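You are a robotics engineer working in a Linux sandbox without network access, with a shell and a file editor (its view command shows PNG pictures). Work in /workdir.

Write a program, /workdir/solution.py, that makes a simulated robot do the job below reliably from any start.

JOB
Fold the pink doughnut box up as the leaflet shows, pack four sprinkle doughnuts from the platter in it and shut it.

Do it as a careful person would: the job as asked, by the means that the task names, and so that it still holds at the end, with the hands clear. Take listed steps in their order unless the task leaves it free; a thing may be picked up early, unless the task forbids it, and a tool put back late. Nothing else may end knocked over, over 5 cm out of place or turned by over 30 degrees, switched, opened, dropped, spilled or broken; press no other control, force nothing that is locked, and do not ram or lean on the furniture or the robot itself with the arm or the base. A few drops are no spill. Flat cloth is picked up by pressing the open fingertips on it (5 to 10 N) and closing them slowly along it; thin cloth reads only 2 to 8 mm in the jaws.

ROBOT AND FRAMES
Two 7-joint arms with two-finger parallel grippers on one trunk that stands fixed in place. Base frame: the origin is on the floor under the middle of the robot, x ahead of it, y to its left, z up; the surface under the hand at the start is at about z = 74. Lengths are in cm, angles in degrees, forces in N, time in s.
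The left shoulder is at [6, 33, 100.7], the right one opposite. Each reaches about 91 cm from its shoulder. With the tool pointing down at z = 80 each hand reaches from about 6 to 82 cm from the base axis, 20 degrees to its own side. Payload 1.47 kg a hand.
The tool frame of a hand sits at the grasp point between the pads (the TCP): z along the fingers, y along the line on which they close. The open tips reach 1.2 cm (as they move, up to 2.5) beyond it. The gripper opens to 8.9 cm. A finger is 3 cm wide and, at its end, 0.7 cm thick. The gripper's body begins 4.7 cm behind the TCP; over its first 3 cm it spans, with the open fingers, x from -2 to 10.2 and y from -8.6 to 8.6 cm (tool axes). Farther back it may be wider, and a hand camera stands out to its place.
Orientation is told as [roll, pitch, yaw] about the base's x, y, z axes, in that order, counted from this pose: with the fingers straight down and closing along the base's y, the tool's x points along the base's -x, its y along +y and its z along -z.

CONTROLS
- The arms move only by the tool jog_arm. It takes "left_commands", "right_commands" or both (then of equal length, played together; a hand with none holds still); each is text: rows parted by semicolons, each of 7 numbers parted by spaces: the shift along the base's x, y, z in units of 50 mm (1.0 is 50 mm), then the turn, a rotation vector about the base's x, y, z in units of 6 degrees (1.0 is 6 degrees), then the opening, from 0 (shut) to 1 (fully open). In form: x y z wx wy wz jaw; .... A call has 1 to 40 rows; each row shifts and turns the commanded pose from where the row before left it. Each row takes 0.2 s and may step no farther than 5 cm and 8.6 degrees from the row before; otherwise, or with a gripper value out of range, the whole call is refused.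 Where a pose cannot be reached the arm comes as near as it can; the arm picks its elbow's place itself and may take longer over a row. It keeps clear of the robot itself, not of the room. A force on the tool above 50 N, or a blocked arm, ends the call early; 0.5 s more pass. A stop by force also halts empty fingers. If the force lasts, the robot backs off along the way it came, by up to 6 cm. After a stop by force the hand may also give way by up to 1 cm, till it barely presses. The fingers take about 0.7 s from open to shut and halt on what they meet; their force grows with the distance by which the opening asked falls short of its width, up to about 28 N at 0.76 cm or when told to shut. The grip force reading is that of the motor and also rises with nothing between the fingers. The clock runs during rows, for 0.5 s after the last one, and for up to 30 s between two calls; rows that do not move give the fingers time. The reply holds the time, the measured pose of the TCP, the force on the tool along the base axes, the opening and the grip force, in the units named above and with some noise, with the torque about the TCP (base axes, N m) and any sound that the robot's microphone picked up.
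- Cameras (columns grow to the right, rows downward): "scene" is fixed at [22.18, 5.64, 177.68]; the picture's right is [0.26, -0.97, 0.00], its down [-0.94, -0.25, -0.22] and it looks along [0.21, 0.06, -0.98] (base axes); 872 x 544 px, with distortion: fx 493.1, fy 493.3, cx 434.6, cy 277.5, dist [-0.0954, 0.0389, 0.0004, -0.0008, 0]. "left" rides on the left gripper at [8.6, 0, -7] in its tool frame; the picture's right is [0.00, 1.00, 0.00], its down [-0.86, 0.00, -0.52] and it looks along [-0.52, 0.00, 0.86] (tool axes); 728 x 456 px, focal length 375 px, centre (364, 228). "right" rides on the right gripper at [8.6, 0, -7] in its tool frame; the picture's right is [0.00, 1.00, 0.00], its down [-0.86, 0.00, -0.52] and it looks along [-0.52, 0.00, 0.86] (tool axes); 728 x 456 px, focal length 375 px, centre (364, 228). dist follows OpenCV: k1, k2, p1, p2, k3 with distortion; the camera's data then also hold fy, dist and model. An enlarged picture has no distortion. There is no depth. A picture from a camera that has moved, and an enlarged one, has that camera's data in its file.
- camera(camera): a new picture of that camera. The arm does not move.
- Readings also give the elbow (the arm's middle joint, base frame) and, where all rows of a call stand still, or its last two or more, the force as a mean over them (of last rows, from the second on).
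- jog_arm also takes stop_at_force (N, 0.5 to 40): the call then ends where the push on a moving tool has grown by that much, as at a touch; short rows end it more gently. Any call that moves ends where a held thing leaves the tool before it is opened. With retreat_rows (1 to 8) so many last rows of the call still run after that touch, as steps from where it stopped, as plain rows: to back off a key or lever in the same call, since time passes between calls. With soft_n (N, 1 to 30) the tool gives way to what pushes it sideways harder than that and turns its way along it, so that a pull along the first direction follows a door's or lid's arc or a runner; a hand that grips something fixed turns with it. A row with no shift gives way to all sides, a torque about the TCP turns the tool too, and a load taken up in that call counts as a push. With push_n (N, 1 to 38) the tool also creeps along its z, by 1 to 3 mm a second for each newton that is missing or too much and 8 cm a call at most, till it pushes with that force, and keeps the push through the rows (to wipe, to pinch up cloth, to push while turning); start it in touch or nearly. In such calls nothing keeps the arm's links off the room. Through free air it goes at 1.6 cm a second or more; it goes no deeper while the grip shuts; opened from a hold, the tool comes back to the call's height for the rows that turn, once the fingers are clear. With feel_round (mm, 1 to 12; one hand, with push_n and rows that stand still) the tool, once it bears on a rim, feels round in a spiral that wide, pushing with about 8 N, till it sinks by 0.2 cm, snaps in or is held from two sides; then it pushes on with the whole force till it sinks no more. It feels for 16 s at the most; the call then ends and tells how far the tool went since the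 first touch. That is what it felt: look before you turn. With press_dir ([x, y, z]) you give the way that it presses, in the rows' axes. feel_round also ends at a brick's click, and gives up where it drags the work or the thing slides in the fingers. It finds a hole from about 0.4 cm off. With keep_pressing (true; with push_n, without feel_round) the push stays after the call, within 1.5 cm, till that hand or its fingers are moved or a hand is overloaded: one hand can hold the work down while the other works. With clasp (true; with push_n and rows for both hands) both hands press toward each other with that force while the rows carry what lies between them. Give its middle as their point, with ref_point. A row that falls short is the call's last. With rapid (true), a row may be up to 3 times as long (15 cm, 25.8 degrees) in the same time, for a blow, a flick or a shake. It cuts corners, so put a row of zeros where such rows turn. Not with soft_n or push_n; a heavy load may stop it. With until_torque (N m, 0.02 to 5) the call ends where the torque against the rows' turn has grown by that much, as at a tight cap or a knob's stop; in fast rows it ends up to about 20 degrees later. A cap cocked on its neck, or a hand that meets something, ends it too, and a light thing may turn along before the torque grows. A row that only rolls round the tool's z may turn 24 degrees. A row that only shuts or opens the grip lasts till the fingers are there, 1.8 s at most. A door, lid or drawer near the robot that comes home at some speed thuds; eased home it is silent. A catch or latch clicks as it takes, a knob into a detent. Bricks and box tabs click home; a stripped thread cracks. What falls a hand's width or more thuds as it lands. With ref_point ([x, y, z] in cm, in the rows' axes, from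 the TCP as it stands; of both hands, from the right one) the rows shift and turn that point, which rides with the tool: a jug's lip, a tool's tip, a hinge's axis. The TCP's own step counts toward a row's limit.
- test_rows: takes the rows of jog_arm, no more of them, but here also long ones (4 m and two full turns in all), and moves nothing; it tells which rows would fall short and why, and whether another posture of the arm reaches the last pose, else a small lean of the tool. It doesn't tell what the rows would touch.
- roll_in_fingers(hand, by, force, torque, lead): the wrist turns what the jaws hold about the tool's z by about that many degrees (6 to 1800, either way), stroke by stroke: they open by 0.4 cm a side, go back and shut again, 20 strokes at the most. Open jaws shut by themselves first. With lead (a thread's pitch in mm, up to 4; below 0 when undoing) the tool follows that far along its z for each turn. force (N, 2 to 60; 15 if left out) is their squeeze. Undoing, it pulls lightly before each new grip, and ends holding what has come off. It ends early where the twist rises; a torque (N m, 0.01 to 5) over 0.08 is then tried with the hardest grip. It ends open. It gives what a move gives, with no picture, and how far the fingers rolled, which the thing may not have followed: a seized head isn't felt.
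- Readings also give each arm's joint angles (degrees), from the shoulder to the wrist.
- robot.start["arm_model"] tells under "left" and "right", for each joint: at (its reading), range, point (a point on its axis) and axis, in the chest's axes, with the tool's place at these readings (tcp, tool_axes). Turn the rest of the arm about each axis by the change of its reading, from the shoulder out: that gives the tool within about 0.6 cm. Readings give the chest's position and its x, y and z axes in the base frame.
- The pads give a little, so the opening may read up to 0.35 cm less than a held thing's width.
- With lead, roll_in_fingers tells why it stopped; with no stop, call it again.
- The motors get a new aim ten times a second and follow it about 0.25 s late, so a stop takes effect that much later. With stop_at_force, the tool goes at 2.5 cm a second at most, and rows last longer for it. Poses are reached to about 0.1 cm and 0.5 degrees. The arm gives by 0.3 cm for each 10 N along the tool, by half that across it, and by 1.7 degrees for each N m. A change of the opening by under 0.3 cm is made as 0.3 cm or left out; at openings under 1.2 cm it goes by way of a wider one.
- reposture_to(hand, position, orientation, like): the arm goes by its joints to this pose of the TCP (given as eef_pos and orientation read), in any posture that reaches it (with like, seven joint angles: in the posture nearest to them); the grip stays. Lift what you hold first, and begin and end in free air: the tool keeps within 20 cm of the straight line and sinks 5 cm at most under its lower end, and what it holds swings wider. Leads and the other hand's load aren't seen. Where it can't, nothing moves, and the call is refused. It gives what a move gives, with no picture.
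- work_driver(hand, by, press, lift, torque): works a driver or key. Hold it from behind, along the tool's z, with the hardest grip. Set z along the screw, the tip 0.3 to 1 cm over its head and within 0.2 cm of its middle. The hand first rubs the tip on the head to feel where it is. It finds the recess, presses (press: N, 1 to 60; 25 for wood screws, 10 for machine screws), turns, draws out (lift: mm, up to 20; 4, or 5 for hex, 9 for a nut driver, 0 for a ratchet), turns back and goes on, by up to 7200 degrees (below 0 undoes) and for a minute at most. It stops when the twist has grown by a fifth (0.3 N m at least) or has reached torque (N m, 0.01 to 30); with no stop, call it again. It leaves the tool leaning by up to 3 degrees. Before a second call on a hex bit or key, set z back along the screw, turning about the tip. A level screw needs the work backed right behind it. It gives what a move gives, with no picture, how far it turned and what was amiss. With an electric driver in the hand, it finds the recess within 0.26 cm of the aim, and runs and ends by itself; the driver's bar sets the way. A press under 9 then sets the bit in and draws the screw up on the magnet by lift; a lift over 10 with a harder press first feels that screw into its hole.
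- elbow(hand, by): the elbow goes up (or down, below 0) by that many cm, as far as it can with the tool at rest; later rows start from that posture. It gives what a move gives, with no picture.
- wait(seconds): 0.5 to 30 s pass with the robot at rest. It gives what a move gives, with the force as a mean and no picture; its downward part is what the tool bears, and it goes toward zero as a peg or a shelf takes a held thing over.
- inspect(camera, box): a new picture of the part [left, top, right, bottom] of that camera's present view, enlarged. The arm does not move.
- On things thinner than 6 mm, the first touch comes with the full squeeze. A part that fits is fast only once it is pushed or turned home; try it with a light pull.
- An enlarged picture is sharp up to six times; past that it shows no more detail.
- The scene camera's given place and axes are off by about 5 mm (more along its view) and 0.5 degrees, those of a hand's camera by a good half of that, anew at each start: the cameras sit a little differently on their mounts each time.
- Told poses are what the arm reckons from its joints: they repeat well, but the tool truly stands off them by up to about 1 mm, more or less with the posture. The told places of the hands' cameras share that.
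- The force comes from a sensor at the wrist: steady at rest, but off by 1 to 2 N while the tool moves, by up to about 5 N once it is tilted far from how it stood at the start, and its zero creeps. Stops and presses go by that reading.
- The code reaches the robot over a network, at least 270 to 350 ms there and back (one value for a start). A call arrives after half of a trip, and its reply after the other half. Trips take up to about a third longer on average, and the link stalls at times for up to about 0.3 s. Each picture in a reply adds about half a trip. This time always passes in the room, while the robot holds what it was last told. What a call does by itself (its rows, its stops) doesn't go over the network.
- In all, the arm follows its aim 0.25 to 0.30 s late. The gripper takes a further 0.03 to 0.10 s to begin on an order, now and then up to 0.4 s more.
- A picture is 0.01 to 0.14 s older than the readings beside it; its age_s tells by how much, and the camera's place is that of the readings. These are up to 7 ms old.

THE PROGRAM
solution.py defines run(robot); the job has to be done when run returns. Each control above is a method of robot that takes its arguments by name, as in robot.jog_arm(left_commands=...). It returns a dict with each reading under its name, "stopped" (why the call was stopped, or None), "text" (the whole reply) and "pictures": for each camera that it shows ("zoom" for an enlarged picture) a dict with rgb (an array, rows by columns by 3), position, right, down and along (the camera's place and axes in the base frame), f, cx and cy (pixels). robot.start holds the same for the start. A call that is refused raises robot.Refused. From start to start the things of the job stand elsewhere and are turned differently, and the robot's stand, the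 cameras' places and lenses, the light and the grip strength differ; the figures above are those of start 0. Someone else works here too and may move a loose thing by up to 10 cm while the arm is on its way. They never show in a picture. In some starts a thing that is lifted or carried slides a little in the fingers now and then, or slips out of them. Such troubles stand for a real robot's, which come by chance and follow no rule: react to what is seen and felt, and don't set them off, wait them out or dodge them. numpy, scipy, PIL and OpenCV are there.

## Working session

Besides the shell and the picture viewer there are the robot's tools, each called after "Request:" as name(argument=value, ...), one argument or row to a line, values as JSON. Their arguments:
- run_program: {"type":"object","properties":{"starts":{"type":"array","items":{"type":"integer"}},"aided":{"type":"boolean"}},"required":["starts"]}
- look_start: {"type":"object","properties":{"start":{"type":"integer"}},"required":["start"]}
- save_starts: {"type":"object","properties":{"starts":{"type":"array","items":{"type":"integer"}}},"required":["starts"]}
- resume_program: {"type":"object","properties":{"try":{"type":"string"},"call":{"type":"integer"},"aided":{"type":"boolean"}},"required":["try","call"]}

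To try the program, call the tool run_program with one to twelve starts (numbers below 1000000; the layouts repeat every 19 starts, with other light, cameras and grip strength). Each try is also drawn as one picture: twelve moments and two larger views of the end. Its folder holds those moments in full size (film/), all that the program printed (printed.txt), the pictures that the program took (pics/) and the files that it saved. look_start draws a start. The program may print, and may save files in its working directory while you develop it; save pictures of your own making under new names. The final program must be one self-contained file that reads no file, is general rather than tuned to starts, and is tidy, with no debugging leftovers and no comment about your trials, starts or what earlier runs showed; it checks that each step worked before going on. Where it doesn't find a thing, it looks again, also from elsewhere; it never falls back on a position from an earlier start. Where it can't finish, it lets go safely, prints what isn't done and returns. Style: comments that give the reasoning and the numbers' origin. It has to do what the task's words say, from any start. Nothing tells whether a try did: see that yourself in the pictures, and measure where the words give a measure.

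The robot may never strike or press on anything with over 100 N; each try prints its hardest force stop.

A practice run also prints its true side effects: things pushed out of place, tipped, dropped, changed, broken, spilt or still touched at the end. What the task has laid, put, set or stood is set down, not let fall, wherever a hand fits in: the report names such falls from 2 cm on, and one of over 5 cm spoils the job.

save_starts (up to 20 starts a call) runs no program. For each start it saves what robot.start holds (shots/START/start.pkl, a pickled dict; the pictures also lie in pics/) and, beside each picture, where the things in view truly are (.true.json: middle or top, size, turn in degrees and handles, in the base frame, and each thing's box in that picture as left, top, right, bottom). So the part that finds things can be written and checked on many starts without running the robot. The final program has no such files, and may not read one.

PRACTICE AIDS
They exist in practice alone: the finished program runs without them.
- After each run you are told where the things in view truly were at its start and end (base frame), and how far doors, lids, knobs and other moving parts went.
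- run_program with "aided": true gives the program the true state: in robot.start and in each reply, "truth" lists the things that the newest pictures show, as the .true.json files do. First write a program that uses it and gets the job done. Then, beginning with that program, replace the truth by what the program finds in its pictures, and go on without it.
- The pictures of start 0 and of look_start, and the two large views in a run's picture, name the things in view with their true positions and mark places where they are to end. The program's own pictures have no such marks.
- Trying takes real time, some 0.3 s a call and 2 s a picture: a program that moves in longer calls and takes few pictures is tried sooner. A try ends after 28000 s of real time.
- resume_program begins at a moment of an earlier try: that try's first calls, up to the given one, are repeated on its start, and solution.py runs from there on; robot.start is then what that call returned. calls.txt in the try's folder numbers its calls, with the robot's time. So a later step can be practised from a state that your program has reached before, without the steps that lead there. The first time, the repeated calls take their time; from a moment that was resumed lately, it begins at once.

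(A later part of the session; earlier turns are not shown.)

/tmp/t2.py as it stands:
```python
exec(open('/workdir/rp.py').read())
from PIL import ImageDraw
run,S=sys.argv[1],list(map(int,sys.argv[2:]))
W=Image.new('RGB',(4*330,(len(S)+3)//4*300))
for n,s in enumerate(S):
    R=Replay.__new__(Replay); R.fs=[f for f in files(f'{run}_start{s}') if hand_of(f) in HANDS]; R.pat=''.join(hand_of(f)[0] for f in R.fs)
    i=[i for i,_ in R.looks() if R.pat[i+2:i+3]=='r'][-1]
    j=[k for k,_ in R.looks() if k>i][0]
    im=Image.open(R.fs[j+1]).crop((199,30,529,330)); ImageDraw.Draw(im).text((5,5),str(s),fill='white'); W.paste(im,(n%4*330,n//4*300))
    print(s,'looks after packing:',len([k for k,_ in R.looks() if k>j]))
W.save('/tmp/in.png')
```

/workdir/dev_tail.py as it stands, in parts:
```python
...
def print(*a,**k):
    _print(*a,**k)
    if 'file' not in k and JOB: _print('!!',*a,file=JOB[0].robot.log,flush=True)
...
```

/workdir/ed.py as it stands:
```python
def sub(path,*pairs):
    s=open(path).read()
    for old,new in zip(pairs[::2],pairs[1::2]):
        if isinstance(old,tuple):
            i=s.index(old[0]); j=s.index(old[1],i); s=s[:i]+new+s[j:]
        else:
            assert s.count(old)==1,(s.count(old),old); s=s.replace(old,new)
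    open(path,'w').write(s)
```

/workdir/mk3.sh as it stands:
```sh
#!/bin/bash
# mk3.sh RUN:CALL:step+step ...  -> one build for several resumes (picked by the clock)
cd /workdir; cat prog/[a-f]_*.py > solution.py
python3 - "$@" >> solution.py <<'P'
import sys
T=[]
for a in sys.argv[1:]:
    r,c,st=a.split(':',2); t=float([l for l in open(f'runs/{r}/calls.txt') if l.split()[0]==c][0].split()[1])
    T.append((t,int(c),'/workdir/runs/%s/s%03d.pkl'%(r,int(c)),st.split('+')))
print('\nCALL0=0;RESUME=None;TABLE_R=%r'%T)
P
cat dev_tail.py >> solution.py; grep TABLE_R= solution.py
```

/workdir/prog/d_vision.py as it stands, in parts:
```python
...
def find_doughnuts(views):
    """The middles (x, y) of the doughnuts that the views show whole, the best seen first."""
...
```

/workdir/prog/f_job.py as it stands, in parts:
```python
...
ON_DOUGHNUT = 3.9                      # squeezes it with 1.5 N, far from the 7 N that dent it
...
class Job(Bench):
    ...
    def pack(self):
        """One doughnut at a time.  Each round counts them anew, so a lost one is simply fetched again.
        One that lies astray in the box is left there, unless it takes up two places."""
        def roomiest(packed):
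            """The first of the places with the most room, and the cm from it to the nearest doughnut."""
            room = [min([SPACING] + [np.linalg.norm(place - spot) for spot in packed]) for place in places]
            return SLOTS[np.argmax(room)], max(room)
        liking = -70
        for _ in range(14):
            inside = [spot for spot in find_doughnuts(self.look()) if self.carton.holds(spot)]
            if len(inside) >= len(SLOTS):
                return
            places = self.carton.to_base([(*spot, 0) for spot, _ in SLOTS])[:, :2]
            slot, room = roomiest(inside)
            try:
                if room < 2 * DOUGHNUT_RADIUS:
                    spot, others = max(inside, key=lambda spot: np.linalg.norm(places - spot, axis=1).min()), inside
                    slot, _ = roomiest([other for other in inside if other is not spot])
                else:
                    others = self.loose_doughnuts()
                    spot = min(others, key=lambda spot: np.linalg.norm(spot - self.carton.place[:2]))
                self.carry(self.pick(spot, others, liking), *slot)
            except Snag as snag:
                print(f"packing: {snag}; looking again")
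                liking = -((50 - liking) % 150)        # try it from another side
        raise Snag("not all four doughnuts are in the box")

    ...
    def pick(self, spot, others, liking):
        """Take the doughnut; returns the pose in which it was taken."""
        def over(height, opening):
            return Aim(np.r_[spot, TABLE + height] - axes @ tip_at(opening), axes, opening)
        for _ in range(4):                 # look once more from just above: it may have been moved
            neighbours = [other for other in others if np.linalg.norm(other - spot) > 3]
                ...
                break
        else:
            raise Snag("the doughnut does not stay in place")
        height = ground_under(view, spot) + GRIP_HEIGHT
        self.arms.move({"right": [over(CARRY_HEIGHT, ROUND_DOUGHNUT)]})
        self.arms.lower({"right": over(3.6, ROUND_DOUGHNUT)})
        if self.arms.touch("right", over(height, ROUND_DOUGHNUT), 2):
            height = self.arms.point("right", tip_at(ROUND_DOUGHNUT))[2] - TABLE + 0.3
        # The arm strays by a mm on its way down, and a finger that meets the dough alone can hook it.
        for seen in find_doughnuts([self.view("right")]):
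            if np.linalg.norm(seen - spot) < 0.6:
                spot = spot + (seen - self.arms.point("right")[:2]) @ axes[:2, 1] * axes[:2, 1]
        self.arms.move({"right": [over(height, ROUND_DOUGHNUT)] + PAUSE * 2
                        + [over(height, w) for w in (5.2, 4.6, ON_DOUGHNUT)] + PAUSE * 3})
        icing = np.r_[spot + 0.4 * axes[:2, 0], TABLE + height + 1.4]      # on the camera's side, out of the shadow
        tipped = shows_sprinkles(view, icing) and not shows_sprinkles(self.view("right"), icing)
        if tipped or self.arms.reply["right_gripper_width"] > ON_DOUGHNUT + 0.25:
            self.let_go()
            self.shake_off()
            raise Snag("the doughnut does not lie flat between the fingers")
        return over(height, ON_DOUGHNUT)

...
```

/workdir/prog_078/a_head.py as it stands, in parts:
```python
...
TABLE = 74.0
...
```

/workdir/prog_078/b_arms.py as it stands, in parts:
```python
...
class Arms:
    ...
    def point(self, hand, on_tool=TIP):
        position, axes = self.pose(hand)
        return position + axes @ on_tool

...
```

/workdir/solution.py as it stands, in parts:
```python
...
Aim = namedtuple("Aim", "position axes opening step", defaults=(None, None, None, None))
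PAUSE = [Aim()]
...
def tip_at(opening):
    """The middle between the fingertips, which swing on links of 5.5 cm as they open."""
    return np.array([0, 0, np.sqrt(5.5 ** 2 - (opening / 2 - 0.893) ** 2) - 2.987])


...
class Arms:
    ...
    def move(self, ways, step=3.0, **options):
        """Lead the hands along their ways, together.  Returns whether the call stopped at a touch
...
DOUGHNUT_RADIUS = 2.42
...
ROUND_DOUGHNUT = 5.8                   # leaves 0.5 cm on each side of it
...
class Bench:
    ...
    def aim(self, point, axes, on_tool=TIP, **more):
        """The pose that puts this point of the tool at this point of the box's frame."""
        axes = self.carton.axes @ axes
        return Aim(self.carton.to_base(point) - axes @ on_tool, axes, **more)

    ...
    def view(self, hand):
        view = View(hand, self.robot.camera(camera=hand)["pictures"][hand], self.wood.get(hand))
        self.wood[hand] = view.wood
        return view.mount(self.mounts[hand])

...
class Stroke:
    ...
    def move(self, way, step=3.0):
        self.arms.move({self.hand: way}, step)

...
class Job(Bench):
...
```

Request:
run_program(
  starts=[5,9,22],
  aided=true,
)

```text
start 5: the program ran to its end; ended at 80 s after 36 calls; force stops 0; side effects: none; picture: runs/086_start5/film.png
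truly, at the start (base frame, cm): pink doughnut box middle [44.6, 11.7, 74.1], turned 23.0 degrees; sprinkle doughnut middle [50.2, -19.8, 75.7], turned -107.0 degrees; pink doughnut box inside top [44.5, 11.8, 74.3], turned 23.0 degrees; sprinkle doughnut middle [49.6, -30.8, 75.7], turned 43.0 degrees; sprinkle doughnut middle [44.4, -25.0, 75.7], turned -177.0 degrees; sprinkle doughnut middle [55.4, -25.4, 75.7], turned 113.0 degrees; platter middle [49.9, -25.2, 74.9], turned 43.0 degrees; pink doughnut box front wall middle [48.8, 1.8, 74.1], turned to -0.0 degrees (shut 90.0, open 0.0); pink doughnut box wall top middle [49.9, -0.9, 74.1], turned to -0.0 degrees (shut 90.0, open 0.0); pink doughnut box left side middle [35.2, 7.7, 74.1], turned to -0.0 degrees (shut 90.0, open 0.0); pink doughnut box left front ear middle [39.4, -2.2, 74.1], turned to -0.0 degrees (shut 90.0, open 0.0); pink doughnut box right side middle [54.0, 15.6, 74.1], turned to -0.0 degrees (shut 90.0, open 0.0); pink doughnut box inner wall middle [51.0, -3.5, 74.1], turned to 0.0 degrees (shut 90.0, open 0.0); pink doughnut box right front ear middle [58.2, 5.7, 74.1], turned to -0.0 degrees (shut 90.0, open 0.0); pink doughnut box back wall middle [40.4, 21.5, 74.1], turned to -0.0 degrees (shut 90.0, open 0.0); pink doughnut box left back ear middle [31.0, 17.5, 74.1], turned to 0.0 degrees (shut 90.0, open 0.0)
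truly, at the end (base frame, cm): pink doughnut box middle [44.6, 11.7, 74.1], turned 23.0 degrees; sprinkle doughnut middle [50.1, -19.8, 75.8]; pink doughnut box inside top [44.5, 11.8, 74.3], turned 23.0 degrees; sprinkle doughnut middle [49.6, -30.7, 75.8]; sprinkle doughnut middle [44.4, -25.1, 75.8]; sprinkle doughnut middle [55.4, -25.3, 75.8]; platter middle [49.9, -25.2, 74.9], turned 43.0 degrees; pink doughnut box inner wall middle [51.0, -3.5, 74.1], turned to 0.0 degrees (shut 90.0, open 0.0); pink doughnut box wall top middle [49.9, -0.9, 74.1], turned to -0.0 degrees (shut 90.0, open 0.0); pink doughnut box front wall middle [48.8, 1.8, 74.1], turned to -0.0 degrees (shut 90.0, open 0.0); pink doughnut box left front ear middle [39.4, -2.2, 74.1], turned to -0.0 degrees (shut 90.0, open 0.0); pink doughnut box back wall middle [40.4, 21.5, 74.1], turned to -0.0 degrees (shut 90.0, open 0.0); pink doughnut box right front ear middle [58.2, 5.7, 74.1], turned to -0.0 degrees (shut 90.0, open 0.0); pink doughnut box right back ear middle [49.8, 25.5, 74.1], turned to 0.0 degrees (shut 90.0, open 0.0); pink doughnut box lid middle [36.5, 30.9, 74.1], turned to 0.0 degrees (shut 90.0, open 0.0); pink doughnut box left back ear middle [31.0, 17.5, 74.1], turned to 0.0 degrees (shut 90.0, open 0.0)
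truly, parts that move: pink doughnut box front wall turns from 90 (shut) to 0 (open) degrees: -0 at the start, -0 to -0 on the way, -0 at the end; pink doughnut box wall top turns from 90 (shut) to 0 (open) degrees: -0 at the start, -0 to -0 on the way, -0 at the end; pink doughnut box left side turns from 90 (shut) to 0 (open) degrees: -0 at the start, -0 to -0 on the way, -0 at the end; pink doughnut box left front ear turns from 90 (shut) to 0 (open) degrees: -0 at the start, -0 to -0 on the way, -0 at the end; pink doughnut box right side turns from 90 (shut) to 0 (open) degrees: -0 at the start, -0 to -0 on the way, -0 at the end; pink doughnut box inner wall turns from 90 (shut) to 0 (open) degrees: 0 at the start, 0 to 0 on the way, 0 at the end; pink doughnut box right front ear turns from 90 (shut) to 0 (open) degrees: -0 at the start, -0 to -0 on the way, -0 at the end; pink doughnut box back wall turns from 90 (shut) to 0 (open) degrees: -0 at the start, -0 to -0 on the way, -0 at the end
4 {} [(3.91, 1.5), (3.96, 0.9), (3.72, 1.1), (3.96, 1.3)]

start 9: the program ran to its end; ended at 84 s after 36 calls; force stops 0; side effects: none; picture: runs/086_start9/film.png
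truly, at the start (base frame, cm): pink doughnut box middle [50.6, 27.2, 74.1], turned -22.0 degrees; sprinkle doughnut middle [53.6, -11.8, 75.7], turned -99.0 degrees; pink doughnut box inside top [50.6, 27.4, 74.3], turned -22.0 degrees; sprinkle doughnut middle [48.6, -17.7, 75.7], turned -169.0 degrees; sprinkle doughnut middle [59.6, -16.6, 75.7], turned 121.0 degrees; sprinkle doughnut middle [54.6, -22.7, 75.7], turned 51.0 degrees; pink doughnut box left front ear middle [37.1, 21.0, 74.1], turned to -0.0 degrees (shut 90.0, open 0.0); pink doughnut box front wall middle [46.6, 17.2, 74.1], turned to -0.0 degrees (shut 90.0, open 0.0); pink doughnut box wall top middle [45.5, 14.6, 74.1], turned to -0.0 degrees (shut 90.0, open 0.0); pink doughnut box inner wall middle [44.4, 11.9, 74.1], turned to 0.0 degrees (shut 90.0, open 0.0); pink doughnut box left side middle [41.1, 31.0, 74.1], turned to -0.0 degrees (shut 90.0, open 0.0); pink doughnut box right front ear middle [56.0, 13.4, 74.1], turned to -0.0 degrees (shut 90.0, open 0.0); platter middle [54.0, -17.2, 74.9], turned 51.0 degrees; pink doughnut box right side middle [60.0, 23.4, 74.1], turned to -0.0 degrees (shut 90.0, open 0.0); pink doughnut box left back ear middle [45.1, 40.9, 74.1], turned to 0.0 degrees (shut 90.0, open 0.0); pink doughnut box back wall middle [54.6, 37.2, 74.1], turned to -0.0 degrees (shut 90.0, open 0.0)
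truly, at the end (base frame, cm): pink doughnut box middle [50.6, 27.2, 74.1], turned -22.0 degrees; sprinkle doughnut middle [53.6, -11.7, 75.8]; pink doughnut box inside top [50.6, 27.4, 74.3], turned -22.0 degrees; sprinkle doughnut middle [48.6, -17.6, 75.8]; sprinkle doughnut middle [59.7, -16.6, 75.8]; sprinkle doughnut middle [54.6, -22.6, 75.8]; platter middle [54.0, -17.2, 74.9], turned 51.0 degrees; pink doughnut box left front ear middle [37.1, 21.0, 74.1], turned to -0.0 degrees (shut 90.0, open 0.0); pink doughnut box front wall middle [46.6, 17.2, 74.1], turned to -0.0 degrees (shut 90.0, open 0.0); pink doughnut box wall top middle [45.5, 14.6, 74.1], turned to -0.0 degrees (shut 90.0, open 0.0); pink doughnut box left side middle [41.1, 31.0, 74.1], turned to -0.0 degrees (shut 90.0, open 0.0); pink doughnut box inner wall middle [44.4, 11.9, 74.1], turned to 0.0 degrees (shut 90.0, open 0.0); pink doughnut box right front ear middle [56.0, 13.4, 74.1], turned to -0.0 degrees (shut 90.0, open 0.0); pink doughnut box right side middle [60.0, 23.4, 74.1], turned to -0.0 degrees (shut 90.0, open 0.0); pink doughnut box left back ear middle [45.1, 40.9, 74.1], turned to 0.0 degrees (shut 90.0, open 0.0); pink doughnut box back wall middle [54.6, 37.2, 74.1], turned to -0.0 degrees (shut 90.0, open 0.0)
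truly, parts that move: pink doughnut box left front ear turns from 90 (shut) to 0 (open) degrees: -0 at the start, -0 to -0 on the way, -0 at the end; pink doughnut box front wall turns from 90 (shut) to 0 (open) degrees: -0 at the start, -0 to -0 on the way, -0 at the end; pink doughnut box wall top turns from 90 (shut) to 0 (open) degrees: -0 at the start, -0 to -0 on the way, -0 at the end; pink doughnut box inner wall turns from 90 (shut) to 0 (open) degrees: 0 at the start, 0 to 0 on the way, 0 at the end; pink doughnut box left side turns from 90 (shut) to 0 (open) degrees: -0 at the start, -0 to -0 on the way, -0 at the end; pink doughnut box right front ear turns from 90 (shut) to 0 (open) degrees: -0 at the start, -0 to -0 on the way, -0 at the end; pink doughnut box right side turns from 90 (shut) to 0 (open) degrees: -0 at the start, -0 to -0 on the way, -0 at the end; pink doughnut box left back ear turns from 90 (shut) to 0 (open) degrees: 0 at the start, 0 to 0 on the way, 0 at the end
4 {} [(3.92, 1.2), (3.92, 1.0), (3.96, 1.5), (3.96, 1.2)]

start 22: the program ran to its end; ended at 84 s after 37 calls; force stops 0; side effects: none; picture: runs/086_start22/film.png
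truly, at the start (base frame, cm): pink doughnut box middle [44.5, 15.9, 74.1], turned 9.0 degrees; sprinkle doughnut middle [40.2, -16.9, 75.7], turned -81.0 degrees; pink doughnut box inside top [44.5, 16.1, 74.3], turned 9.0 degrees; sprinkle doughnut middle [50.7, -20.0, 75.7], turned -11.0 degrees; sprinkle doughnut middle [43.9, -23.6, 75.7], turned 59.0 degrees; sprinkle doughnut middle [47.1, -13.1, 75.7], turned -151.0 degrees; platter middle [45.5, -18.4, 74.9], turned -151.0 degrees; pink doughnut box front wall middle [46.2, 5.3, 74.1], turned to -0.0 degrees (shut 90.0, open 0.0); pink doughnut box wall top middle [46.7, 2.5, 74.1], turned to -0.0 degrees (shut 90.0, open 0.0); pink doughnut box left side middle [34.5, 14.3, 74.1], turned to -0.0 degrees (shut 90.0, open 0.0); pink doughnut box inner wall middle [47.1, -0.3, 74.1], turned to 0.0 degrees (shut 90.0, open 0.0); pink doughnut box left front ear middle [36.1, 3.7, 74.1], turned to -0.0 degrees (shut 90.0, open 0.0); pink doughnut box right side middle [54.6, 17.5, 74.1], turned to -0.0 degrees (shut 90.0, open 0.0); pink doughnut box right front ear middle [56.3, 6.9, 74.1], turned to -0.0 degrees (shut 90.0, open 0.0); pink doughnut box back wall middle [42.9, 26.5, 74.1], turned to -0.0 degrees (shut 90.0, open 0.0); pink doughnut box left back ear middle [32.8, 24.9, 74.1], turned to 0.0 degrees (shut 90.0, open 0.0)
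truly, at the end (base frame, cm): pink doughnut box middle [44.5, 15.9, 74.1], turned 9.0 degrees; sprinkle doughnut middle [40.4, -16.9, 75.8]; pink doughnut box inside top [44.5, 16.1, 74.3], turned 9.0 degrees; sprinkle doughnut middle [50.8, -20.0, 75.8]; sprinkle doughnut middle [43.9, -23.8, 75.8]; sprinkle doughnut middle [47.1, -13.1, 75.8]; platter middle [45.5, -18.4, 74.9], turned -151.0 degrees; pink doughnut box inner wall middle [47.1, -0.3, 74.1], turned to 0.0 degrees (shut 90.0, open 0.0); pink doughnut box wall top middle [46.7, 2.5, 74.1], turned to -0.0 degrees (shut 90.0, open 0.0); pink doughnut box front wall middle [46.2, 5.3, 74.1], turned to -0.0 degrees (shut 90.0, open 0.0); pink doughnut box left front ear middle [36.1, 3.7, 74.1], turned to -0.0 degrees (shut 90.0, open 0.0); pink doughnut box right front ear middle [56.3, 6.9, 74.1], turned to -0.0 degrees (shut 90.0, open 0.0); pink doughnut box left side middle [34.5, 14.3, 74.1], turned to -0.0 degrees (shut 90.0, open 0.0); pink doughnut box back wall middle [42.9, 26.5, 74.1], turned to -0.0 degrees (shut 90.0, open 0.0); pink doughnut box right side middle [54.6, 17.5, 74.1], turned to -0.0 degrees (shut 90.0, open 0.0); pink doughnut box left back ear middle [32.8, 24.9, 74.1], turned to 0.0 degrees (shut 90.0, open 0.0)
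truly, parts that move: pink doughnut box front wall turns from 90 (shut) to 0 (open) degrees: -0 at the start, -0 to -0 on the way, -0 at the end; pink doughnut box wall top turns from 90 (shut) to 0 (open) degrees: -0 at the start, -0 to -0 on the way, -0 at the end; pink doughnut box left side turns from 90 (shut) to 0 (open) degrees: -0 at the start, -0 to -0 on the way, -0 at the end; pink doughnut box inner wall turns from 90 (shut) to 0 (open) degrees: 0 at the start, 0 to 0 on the way, 0 at the end; pink doughnut box left front ear turns from 90 (shut) to 0 (open) degrees: -0 at the start, -0 to -0 on the way, -0 at the end; pink doughnut box right side turns from 90 (shut) to 0 (open) degrees: -0 at the start, -0 to -0 on the way, -0 at the end; pink doughnut box right front ear turns from 90 (shut) to 0 (open) degrees: -0 at the start, -0 to -0 on the way, -0 at the end; pink doughnut box back wall turns from 90 (shut) to 0 (open) degrees: -0 at the start, -0 to -0 on the way, -0 at the end
4 {} [(3.96, 3.8), (3.82, 1.6), (3.96, 0.8), (3.71, 1.2)]
```

```bash
cd /workdir && python3 - <<'E'
import json,glob,collections,numpy as np
G=collections.defaultdict(list)
for f in sorted(glob.glob('runs/08[46]_*/g.jsonl')):
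    for i,l in enumerate(open(f)):
        r=json.loads(l)
        if 'snag' in r: print(f,i,r); continue
        G[r['name'],r['first']].append(r['g'])
        if r['g']>(2.5 if r['ask']>3.5 else 5): print(f,i,r)
for k,v in sorted(G.items()): print(k,len(v),np.round(np.percentile(v,[5,50,95,100]),1))
E
ls runs/086_start22/pics | head -12
```

```text
runs/084_start22/g.jsonl 0 {'snag': 'stopped in row 11 (right hand): the held thing left the tool; the commanded pose'}
runs/086_start22/g.jsonl 0 {'name': 'jump', 'first': True, 'T': False, 'h': 1.25, 'w': 3.96, 'ask': 3.9, 'g': 3.8, 'move': [-0.4, -0.2, 0.4], 'w2': 5.76, 'move2': [0.2, 0.0, 0.1], 'bad': False}
('jump', False) 124 [0.4 1.  1.8 2.2]
('jump', True) 16 [0.8 1.2 2.2 3.8]
('jumphigh', False) 115 [0.5 1.  1.8 2.3]
('jumphigh', True) 4 [0.8 1.2 1.2 1.2]
('jumplight', False) 126 [0.  0.3 0.9 1.1]
('jumplight', True) 7 [0.4 0.5 1.2 1.3]
('now', False) 128 [0.3 1.1 1.9 2.2]
('now', True) 5 [1.  1.3 2.  2.1]
('slow', False) 125 [0.4 1.  1.6 2.2]
('slow', True) 6 [0.8 1.2 1.6 1.7]
('slowdeep', False) 119 [1.5 2.2 2.9 3.2]
('slowdeep', True) 5 [2.2 2.4 2.7 2.7]
000_left.json
000_left.png
000_right.json
000_right.png
000_scene.json
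000_scene.png
005_right.json
005_right.png
007_right.json
007_right.png
013_right.json
013_right.png
```

```bash
cd /workdir && cat > probe2.py <<'E'

def pr(self):
    p,axes=self.arms.aim['right']; base=p+axes@tip_at(ROUND_DOUGHNUT)
    def over(w,dy=0): return Aim(base+dy*axes[:,1]-axes@tip_at(w),axes,w)
    def tell(tag):
        r=self.arms.reply
        print(tag,self.robot.n,r['right_gripper_width'],r['right_finger_force'],np.round(r['right_contact_force']@axes,1),[(t['centre'],'size' in t) for t in r.get('truth',[]) if t['name']=='sprinkle doughnut' and t['centre'][1]<-28])
    self.view('right')
    for dy in (0.3,0.5,0.7,0.9,0.2):
        self.arms.move({'right':[over(5.8,dy)]+PAUSE*2},step=0.2); tell(dy)
    for w in (5.45,5.1,4.78,4.45,3.9):
        try: self.arms.move({'right':[over(w,0.35)]+PAUSE*2})
        except Snag as e: print(e)
        tell(w)
Job.pr=pr
E
./mk3.sh '081_start5:422:pr()' && cat probe2.py >> solution.py; python3 -c "
import cv2;a=cv2.imread('/workdir/runs/086_start22/pics/013_right.png');cv2.imwrite('/tmp/m.png',a[170:,140:590])"
```

```text
CALL0=0;RESUME=None;TABLE_R=[(1060.2, 422, '/workdir/runs/081_start5/s422.pkl', ['pr()'])]
```

Request:
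resume_program(
  try="081_start5",
  call=422,
  aided=true,
)

```text
start 5: the program ran to its end; ended at 1077 s after 11 calls; force stops 0; side effects: takeaway doughnut is still touched; picture: runs/087_start5/film.png
truly, at the start (base frame, cm): pink doughnut box middle [44.6, 11.7, 74.1], turned 23.0 degrees; sprinkle doughnut middle [50.2, -19.8, 75.7], turned -107.0 degrees; pink doughnut box inside top [44.5, 11.8, 74.3], turned 23.0 degrees; sprinkle doughnut middle [49.6, -30.8, 75.7], turned 43.0 degrees; sprinkle doughnut middle [44.4, -25.0, 75.7], turned -177.0 degrees; sprinkle doughnut middle [55.4, -25.4, 75.7], turned 113.0 degrees; platter middle [49.9, -25.2, 74.9], turned 43.0 degrees; pink doughnut box front wall middle [48.8, 1.8, 74.1], turned to -0.0 degrees (shut 90.0, open 0.0); pink doughnut box wall top middle [49.9, -0.9, 74.1], turned to -0.0 degrees (shut 90.0, open 0.0); pink doughnut box left side middle [35.2, 7.7, 74.1], turned to -0.0 degrees (shut 90.0, open 0.0); pink doughnut box left front ear middle [39.4, -2.2, 74.1], turned to -0.0 degrees (shut 90.0, open 0.0); pink doughnut box right side middle [54.0, 15.6, 74.1], turned to -0.0 degrees (shut 90.0, open 0.0); pink doughnut box inner wall middle [51.0, -3.5, 74.1], turned to 0.0 degrees (shut 90.0, open 0.0); pink doughnut box right front ear middle [58.2, 5.7, 74.1], turned to -0.0 degrees (shut 90.0, open 0.0); pink doughnut box back wall middle [40.4, 21.5, 74.1], turned to -0.0 degrees (shut 90.0, open 0.0); pink doughnut box left back ear middle [31.0, 17.5, 74.1], turned to 0.0 degrees (shut 90.0, open 0.0)
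truly, at the end (base frame, cm): pink doughnut box middle [41.5, 17.9, 74.1], turned -3.0 degrees; sprinkle doughnut middle [50.2, -19.8, 75.7], turned -107.0 degrees; pink doughnut box inside top [41.5, 18.1, 74.3], turned -3.0 degrees; sprinkle doughnut middle [50.0, -30.7, 75.8]; sprinkle doughnut middle [44.4, -25.0, 75.7], turned -177.0 degrees; sprinkle doughnut middle [55.4, -25.4, 75.7], turned 113.0 degrees; platter middle [49.9, -25.2, 74.9], turned 43.0 degrees; pink doughnut box lid flap middle [42.7, 42.2, 88.1], turned to 66.9 degrees (shut 90.0, open 0.0); pink doughnut box right lid wing middle [49.5, 35.2, 83.3], turned to 91.9 degrees (shut 90.0, open 0.0); pink doughnut box lid middle [42.4, 36.5, 81.5], turned to 1.4 degrees (shut 90.0, open 0.0); pink doughnut box left lid wing middle [35.3, 36.0, 83.3], turned to 92.5 degrees (shut 90.0, open 0.0); pink doughnut box back wall middle [42.0, 28.2, 75.6], turned to 34.5 degrees (shut 90.0, open 0.0); pink doughnut box right back ear middle [46.7, 25.6, 76.7], turned to 87.0 degrees (shut 90.0, open 0.0); pink doughnut box left back ear middle [37.1, 26.1, 76.7], turned to 87.3 degrees (shut 90.0, open 0.0); pink doughnut box right side middle [49.1, 17.5, 76.7], turned to 90.0 degrees (shut 90.0, open 0.0); pink doughnut box left side middle [33.8, 18.3, 76.7], turned to 89.9 degrees (shut 90.0, open 0.0)
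truly, parts that move: pink doughnut box front wall turns from 90 (shut) to 0 (open) degrees: -0 at the start, -0 to -0 on the way, -0 at the end; pink doughnut box wall top turns from 90 (shut) to 0 (open) degrees: -0 at the start, -0 to -0 on the way, -0 at the end; pink doughnut box left side turns from 90 (shut) to 0 (open) degrees: -0 at the start, -0 to 89.9 on the way, 89.9 at the end; pink doughnut box left front ear turns from 90 (shut) to 0 (open) degrees: -0 at the start, -0 to -0 on the way, -0 at the end; pink doughnut box right side turns from 90 (shut) to 0 (open) degrees: -0 at the start, -0 to 90 on the way, 90 at the end; pink doughnut box inner wall turns from 90 (shut) to 0 (open) degrees: 0 at the start, 0 to 0 on the way, 0 at the end; pink doughnut box right front ear turns from 90 (shut) to 0 (open) degrees: -0 at the start, -0 to -0 on the way, -0 at the end; pink doughnut box back wall turns from 90 (shut) to 0 (open) degrees: -0 at the start, -0 to 34.5 on the way, 34.5 at the end
0.3 424 5.81 0.1 [-0.5  0.2  0.1] [([49.6, -30.8, 75.7], True)]
0.5 425 5.81 0.1 [-0.4  0.3  0.1] [([49.6, -30.8, 75.7], True)]
0.7 426 5.81 0.1 [-0.5  0.2  0. ] [([49.9, -30.7, 75.8], False)]
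0.9 427 5.81 0.2 [-0.5  0.2  0.2] [([50.1, -30.6, 75.8], False)]
0.2 428 5.81 0.1 [-0.4  0.3  0. ] [([50.1, -30.6, 75.8], False)]
5.45 429 5.52 0.1 [-0.5  0.3  0.1] [([50.1, -30.6, 75.8], False)]
5.1 430 5.11 0.0 [-0.4  0.4  0.1] [([50.1, -30.6, 75.8], False)]
4.78 431 4.8 0.5 [-0.5  0.4  0.1] [([50.0, -30.7, 75.8], False)]
4.45 432 4.44 0.1 [-0.3  0.6  0.1] [([50.0, -30.7, 75.8], False)]
3.9 433 3.89 1.4 [-0.2  0.5  0.1] [([50.0, -30.7, 75.8], False)]
calls 433 real 30 {'NS': 90, 'FS': 90, 'NFE': 0, 'FFE': 0, 'NBE': 87, 'FBE': 87, 'NW': 92, 'FWi': 92, 'TU': 67, 'FW': 0, 'WT': 0, 'IW': 0, 'BW': 34, 'LID': 1}
```

View /tmp/m.png

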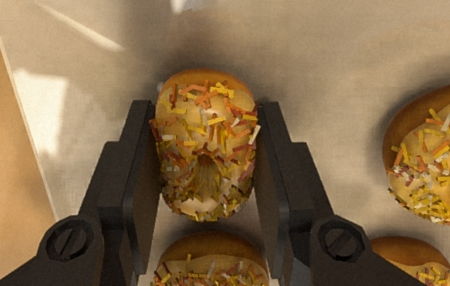

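```bash
cd /workdir && python3 - <<'E'
from ed import sub
sub('prog/f_job.py','''        def over(height, opening):
            return Aim(np.r_[spot, TABLE + height] - axes @ tip_at(opening), axes, opening)
''','''        def over(height, opening, aside=0):
            return Aim(np.r_[spot, TABLE + height] + axes @ ((0, aside, 0) - tip_at(opening)), axes, opening)
''',('''        # The arm strays by a mm''','''        icing = np.r_'''),'''        # Each finger first eases the doughnut aside by 2 mm, since dough that is squeezed from both
        # sides at the first touch can catch behind a pad.  Then the fingers are centred on it anew.
        self.arms.move({"right": [over(height + 0.4, ROUND_DOUGHNUT, aside) for aside in (0, 0.7, -0.7, 0)]
                        + PAUSE * 2}, step=0.2)
        for seen in find_doughnuts([self.view("right")]):
            if np.linalg.norm(seen - spot) < 1:
                spot = spot + (seen - self.arms.point("right")[:2]) @ axes[:2, 1] * axes[:2, 1]
        self.arms.move({"right": [over(height, ROUND_DOUGHNUT)] + PAUSE * 2
                        + [over(height, w) for w in np.linspace(5.2, ON_DOUGHNUT, 5)] + PAUSE * 3}, step=0.3)
''')
E
./mk3.sh '078_start5:414:carry(j.pick(j.loose_doughnuts()[0],j.doughnuts,-70),(0.3,0.5),-90)+pack+shut' && awk 'length>120' prog/*.py
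```

```text
CALL0=0;RESUME=None;TABLE_R=[(1045.0, 414, '/workdir/runs/078_start5/s414.pkl', ['carry(j.pick(j.loose_doughnuts()[0],j.doughnuts,-70),(0.3,0.5),-90)', 'pack', 'shut'])]
```

Request:
resume_program(
  try="078_start5",
  call=414,
  aided=true,
)

```text
start 5: the program ran to its end; ended at 1372 s after 127 calls; force stops 0; side effects: none; picture: runs/088_start5/film.png
truly, at the start (base frame, cm): pink doughnut box middle [44.6, 11.7, 74.1], turned 23.0 degrees; sprinkle doughnut middle [50.2, -19.8, 75.7], turned -107.0 degrees; pink doughnut box inside top [44.5, 11.8, 74.3], turned 23.0 degrees; sprinkle doughnut middle [49.6, -30.8, 75.7], turned 43.0 degrees; sprinkle doughnut middle [44.4, -25.0, 75.7], turned -177.0 degrees; sprinkle doughnut middle [55.4, -25.4, 75.7], turned 113.0 degrees; platter middle [49.9, -25.2, 74.9], turned 43.0 degrees; pink doughnut box front wall middle [48.8, 1.8, 74.1], turned to -0.0 degrees (shut 90.0, open 0.0); pink doughnut box wall top middle [49.9, -0.9, 74.1], turned to -0.0 degrees (shut 90.0, open 0.0); pink doughnut box left side middle [35.2, 7.7, 74.1], turned to -0.0 degrees (shut 90.0, open 0.0); pink doughnut box left front ear middle [39.4, -2.2, 74.1], turned to -0.0 degrees (shut 90.0, open 0.0); pink doughnut box right side middle [54.0, 15.6, 74.1], turned to -0.0 degrees (shut 90.0, open 0.0); pink doughnut box inner wall middle [51.0, -3.5, 74.1], turned to 0.0 degrees (shut 90.0, open 0.0); pink doughnut box right front ear middle [58.2, 5.7, 74.1], turned to -0.0 degrees (shut 90.0, open 0.0); pink doughnut box back wall middle [40.4, 21.5, 74.1], turned to -0.0 degrees (shut 90.0, open 0.0); pink doughnut box left back ear middle [31.0, 17.5, 74.1], turned to 0.0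 degrees (shut 90.0, open 0.0)
truly, at the end (base frame, cm): pink doughnut box wall top middle [41.0, 9.5, 79.3], turned to 89.8 degrees (shut 90.0, open 0.0); pink doughnut box lid flap middle [41.0, 10.3, 77.3], turned to 87.7 degrees (shut 90.0, open 0.0); pink doughnut box inner wall middle [41.0, 9.9, 76.7], turned to 89.4 degrees (shut 90.0, open 0.0); pink doughnut box front wall middle [40.9, 9.1, 76.7], turned to 89.4 degrees (shut 90.0, open 0.0); pink doughnut box lid middle [41.4, 18.0, 79.3], turned to 91.9 degrees (shut 90.0, open 0.0); pink doughnut box left lid wing middle [34.3, 18.1, 77.4], turned to 92.3 degrees (shut 90.0, open 0.0); pink doughnut box right lid wing middle [48.5, 17.3, 77.4], turned to 91.7 degrees (shut 90.0, open 0.0); pink doughnut box left side middle [33.7, 17.7, 76.7], turned to 89.9 degrees (shut 90.0, open 0.0); pink doughnut box right side middle [49.0, 16.9, 76.7], turned to 89.9 degrees (shut 90.0, open 0.0); pink doughnut box back wall middle [41.8, 25.6, 76.7], turned to 87.5 degrees (shut 90.0, open 0.0); leaflet middle [75.9, 13.2, 87.3], turned -99.0 degrees; platter middle [49.9, -25.2, 74.9], turned 43.0 degrees
truly, parts that move: pink doughnut box front wall turns from 90 (shut) to 0 (open) degrees: -0 at the start, -0 to 89.5 on the way, 89.4 at the end; pink doughnut box wall top turns from 90 (shut) to 0 (open) degrees: -0 at the start, -0 to 89.8 on the way, 89.8 at the end; pink doughnut box left side turns from 90 (shut) to 0 (open) degrees: -0 at the start, -0 to 89.9 on the way, 89.9 at the end; pink doughnut box left front ear turns from 90 (shut) to 0 (open) degrees: -0 at the start, -0 to 89.6 on the way, 89.6 at the end; pink doughnut box right side turns from 90 (shut) to 0 (open) degrees: -0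 at the start, -0 to 90 on the way, 89.9 at the end; pink doughnut box inner wall turns from 90 (shut) to 0 (open) degrees: 0 at the start, 0 to 89.5 on the way, 89.4 at the end; pink doughnut box right front ear turns from 90 (shut) to 0 (open) degrees: -0 at the start, -0 to 89.6 on the way, 89.6 at the end; pink doughnut box back wall turns from 90 (shut) to 0 (open) degrees: -0 at the start, -0 to 90.5 on the way, 87.5 at the end
calls 541 real 473 {'NS': 90, 'FS': 90, 'NFE': 90, 'FFE': 90, 'NBE': 90, 'FBE': 90, 'NW': 92, 'FWi': 92, 'TU': 88, 'FW': 89, 'WT': 90, 'IW': 89, 'BW': 88, 'LID': 92}
```

```bash
cd /workdir && grep 'pick<\|let_go\|^!!' runs/088_start5/log.txt | grep -v 'view<\|lower<' | cut -c1-100 | head -34; python3 /tmp/t2.py 088 5; python3 - <<'E'
import cv2
a=cv2.imread('/tmp/in.png'); print(a.shape)
E
```

```text
417 pick<<module><run r[ 10.6 -48.2  7.1] F[ 0 -0 0] w5.8  
419 pick<<module><run r[ 10.6 -48.4  7.1] F[ 0 -0 -0] w5.8  
421 touch<pick<<module> r[ 10.7 -48.4  1.2] F[ 1 -1 1] w5.8  
422 pick<<module><run r[ 10.7 -48.3  1.6] F[ 0 -0 -0] w5.8  
424 pick<<module><run r[ 10.6 -48.4  1.1] F[ 1 -0 0] w3.9 g0.9  
431 let_go<carry<<module> r[0.2 0.7 3.4] F[ 1 -0 -0] w5.8  
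439 pick<pack<<module> r[ 10.6 -36.8  6.9] F[ 0 -0 -0] w5.8  
441 pick<pack<<module> r[ 10.6 -37.4  6.9] F[ 1 -0 -0] w5.8  
443 touch<pick<pack r[ 10.6 -37.3  1.1] F[ 0 -0 1] w5.8  stopped in row 12 (right hand): the force o
444 pick<pack<<module> r[ 10.8 -37.6  1.8] F[ 0 -0 -0] w5.8  
446 pick<pack<<module> r[ 10.6 -37.6  1.4] F[ 1 -0 -0] w3.9 g1.5  
452 let_go<carry<pack r[-3 -3  3.6] F[ 1 -0 0] w5.8  
458 pick<pack<<module> r[0.2 0.5 7.1] F[ 1 -0 0] w5.8  
460 pick<pack<<module> r[0.2 0.5 7.1] F[ 0 -0 0] w5.8  
462 touch<pick<pack r[0.2 0.6 0.9] F[ 0 -0 0] w5.8  
463 pick<pack<<module> r[0.2 0.6 1.3] F[ 0 -0 0] w5.8  
465 pick<pack<<module> r[0.2 0.6 0.9] F[ 1 -0 -0] w3.9 g0.7  
471 let_go<carry<pack r[3.3 3.3 3.5] F[ 0 -0 -0] w5.8  
479 pick<pack<<module> r[ 5.1 -42.7  7 ] F[ 0 -0 0] w5.8  
481 pick<pack<<module> r[ 5.3 -43  7 ] F[ 1 -0 -0] w5.8  
483 touch<pick<pack r[ 5.3 -43  1.1] F[ 1 -0 1] w5.8  stopped in row 12 (right hand): the force on t
484 pick<pack<<module> r[ 5.2 -43  1.8] F[ 0 -0 -0] w5.8  
486 pick<pack<<module> r[ 4.9 -43.1  1.5] F[ 0 -0 -0] w4.0 g1.8  
492 let_go<carry<pack r[-3.2 3.3 3.6] F[ 1 -0 -0] w5.8  
500 pick<pack<<module> r[ 16 -42.5  7.1] F[ 0 -0 -0] w5.8  
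502 pick<pack<<module> r[ 16.1 -42.9  7.1] F[0 0 0] w5.8  
504 touch<pick<pack r[ 16.1 -42.9  1.1] F[ 0 -0 0] w5.8  
505 pick<pack<<module> r[ 16.2 -42.9  1.5] F[ 0 -0 -0] w5.8  
507 pick<pack<<module> r[ 15.8 -43  1.1] F[ 0 -0 -0] w3.9 g1.8  
513 let_go<carry<pack r[ 3.2 -2.9 3.5] F[ 0 -0 -0] w5.8  
!! calls 541 real 473 {'NS': 90, 'FS': 90, 'NFE': 90, 'FFE': 90, 'NBE': 90, 'FBE': 90, 'NW': 92, 'FW
5 looks after packing: 1
(300, 1320, 3)
```

View /tmp/in.png

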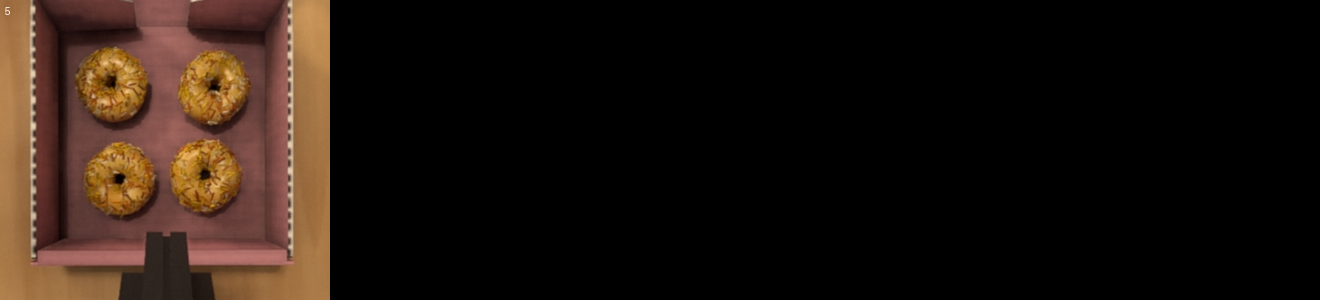

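```bash
cd /workdir && python3 - <<'E'
from ed import sub
sub('prog/f_job.py','if room < 2 * DOUGHNUT_RADIUS:','if room < 2 * DOUGHNUT_RADIUS + 0.3:')
E
./mk2.sh && awk 'length>120' solution.py; python3 -m pyflakes solution.py 2>&1 | head; python3 -c "
import ast,re;s=open('solution.py').read();ast.parse(s)
for n in set(re.findall(r'^(?:def |class )?([A-Za-z_]\w+)',s,re.M))|set(re.findall(r'def (\w+)',s)):
    if len(re.findall(r'\b'+n+r'\b',s))<2 and re.search(r'(def|class) '+n+r'\b|^'+n+' =',s,re.M): print('unused',n)
"; grep -n -i 'trial\|start [0-9]\|earlier\|debug\|truth\|open(' solution.py; cp -r prog prog_089; md5sum solution.py
```

```text
python3.13: No module named pyflakes
8486652aa55b3dc84748bd934f16dfec  solution.py
```

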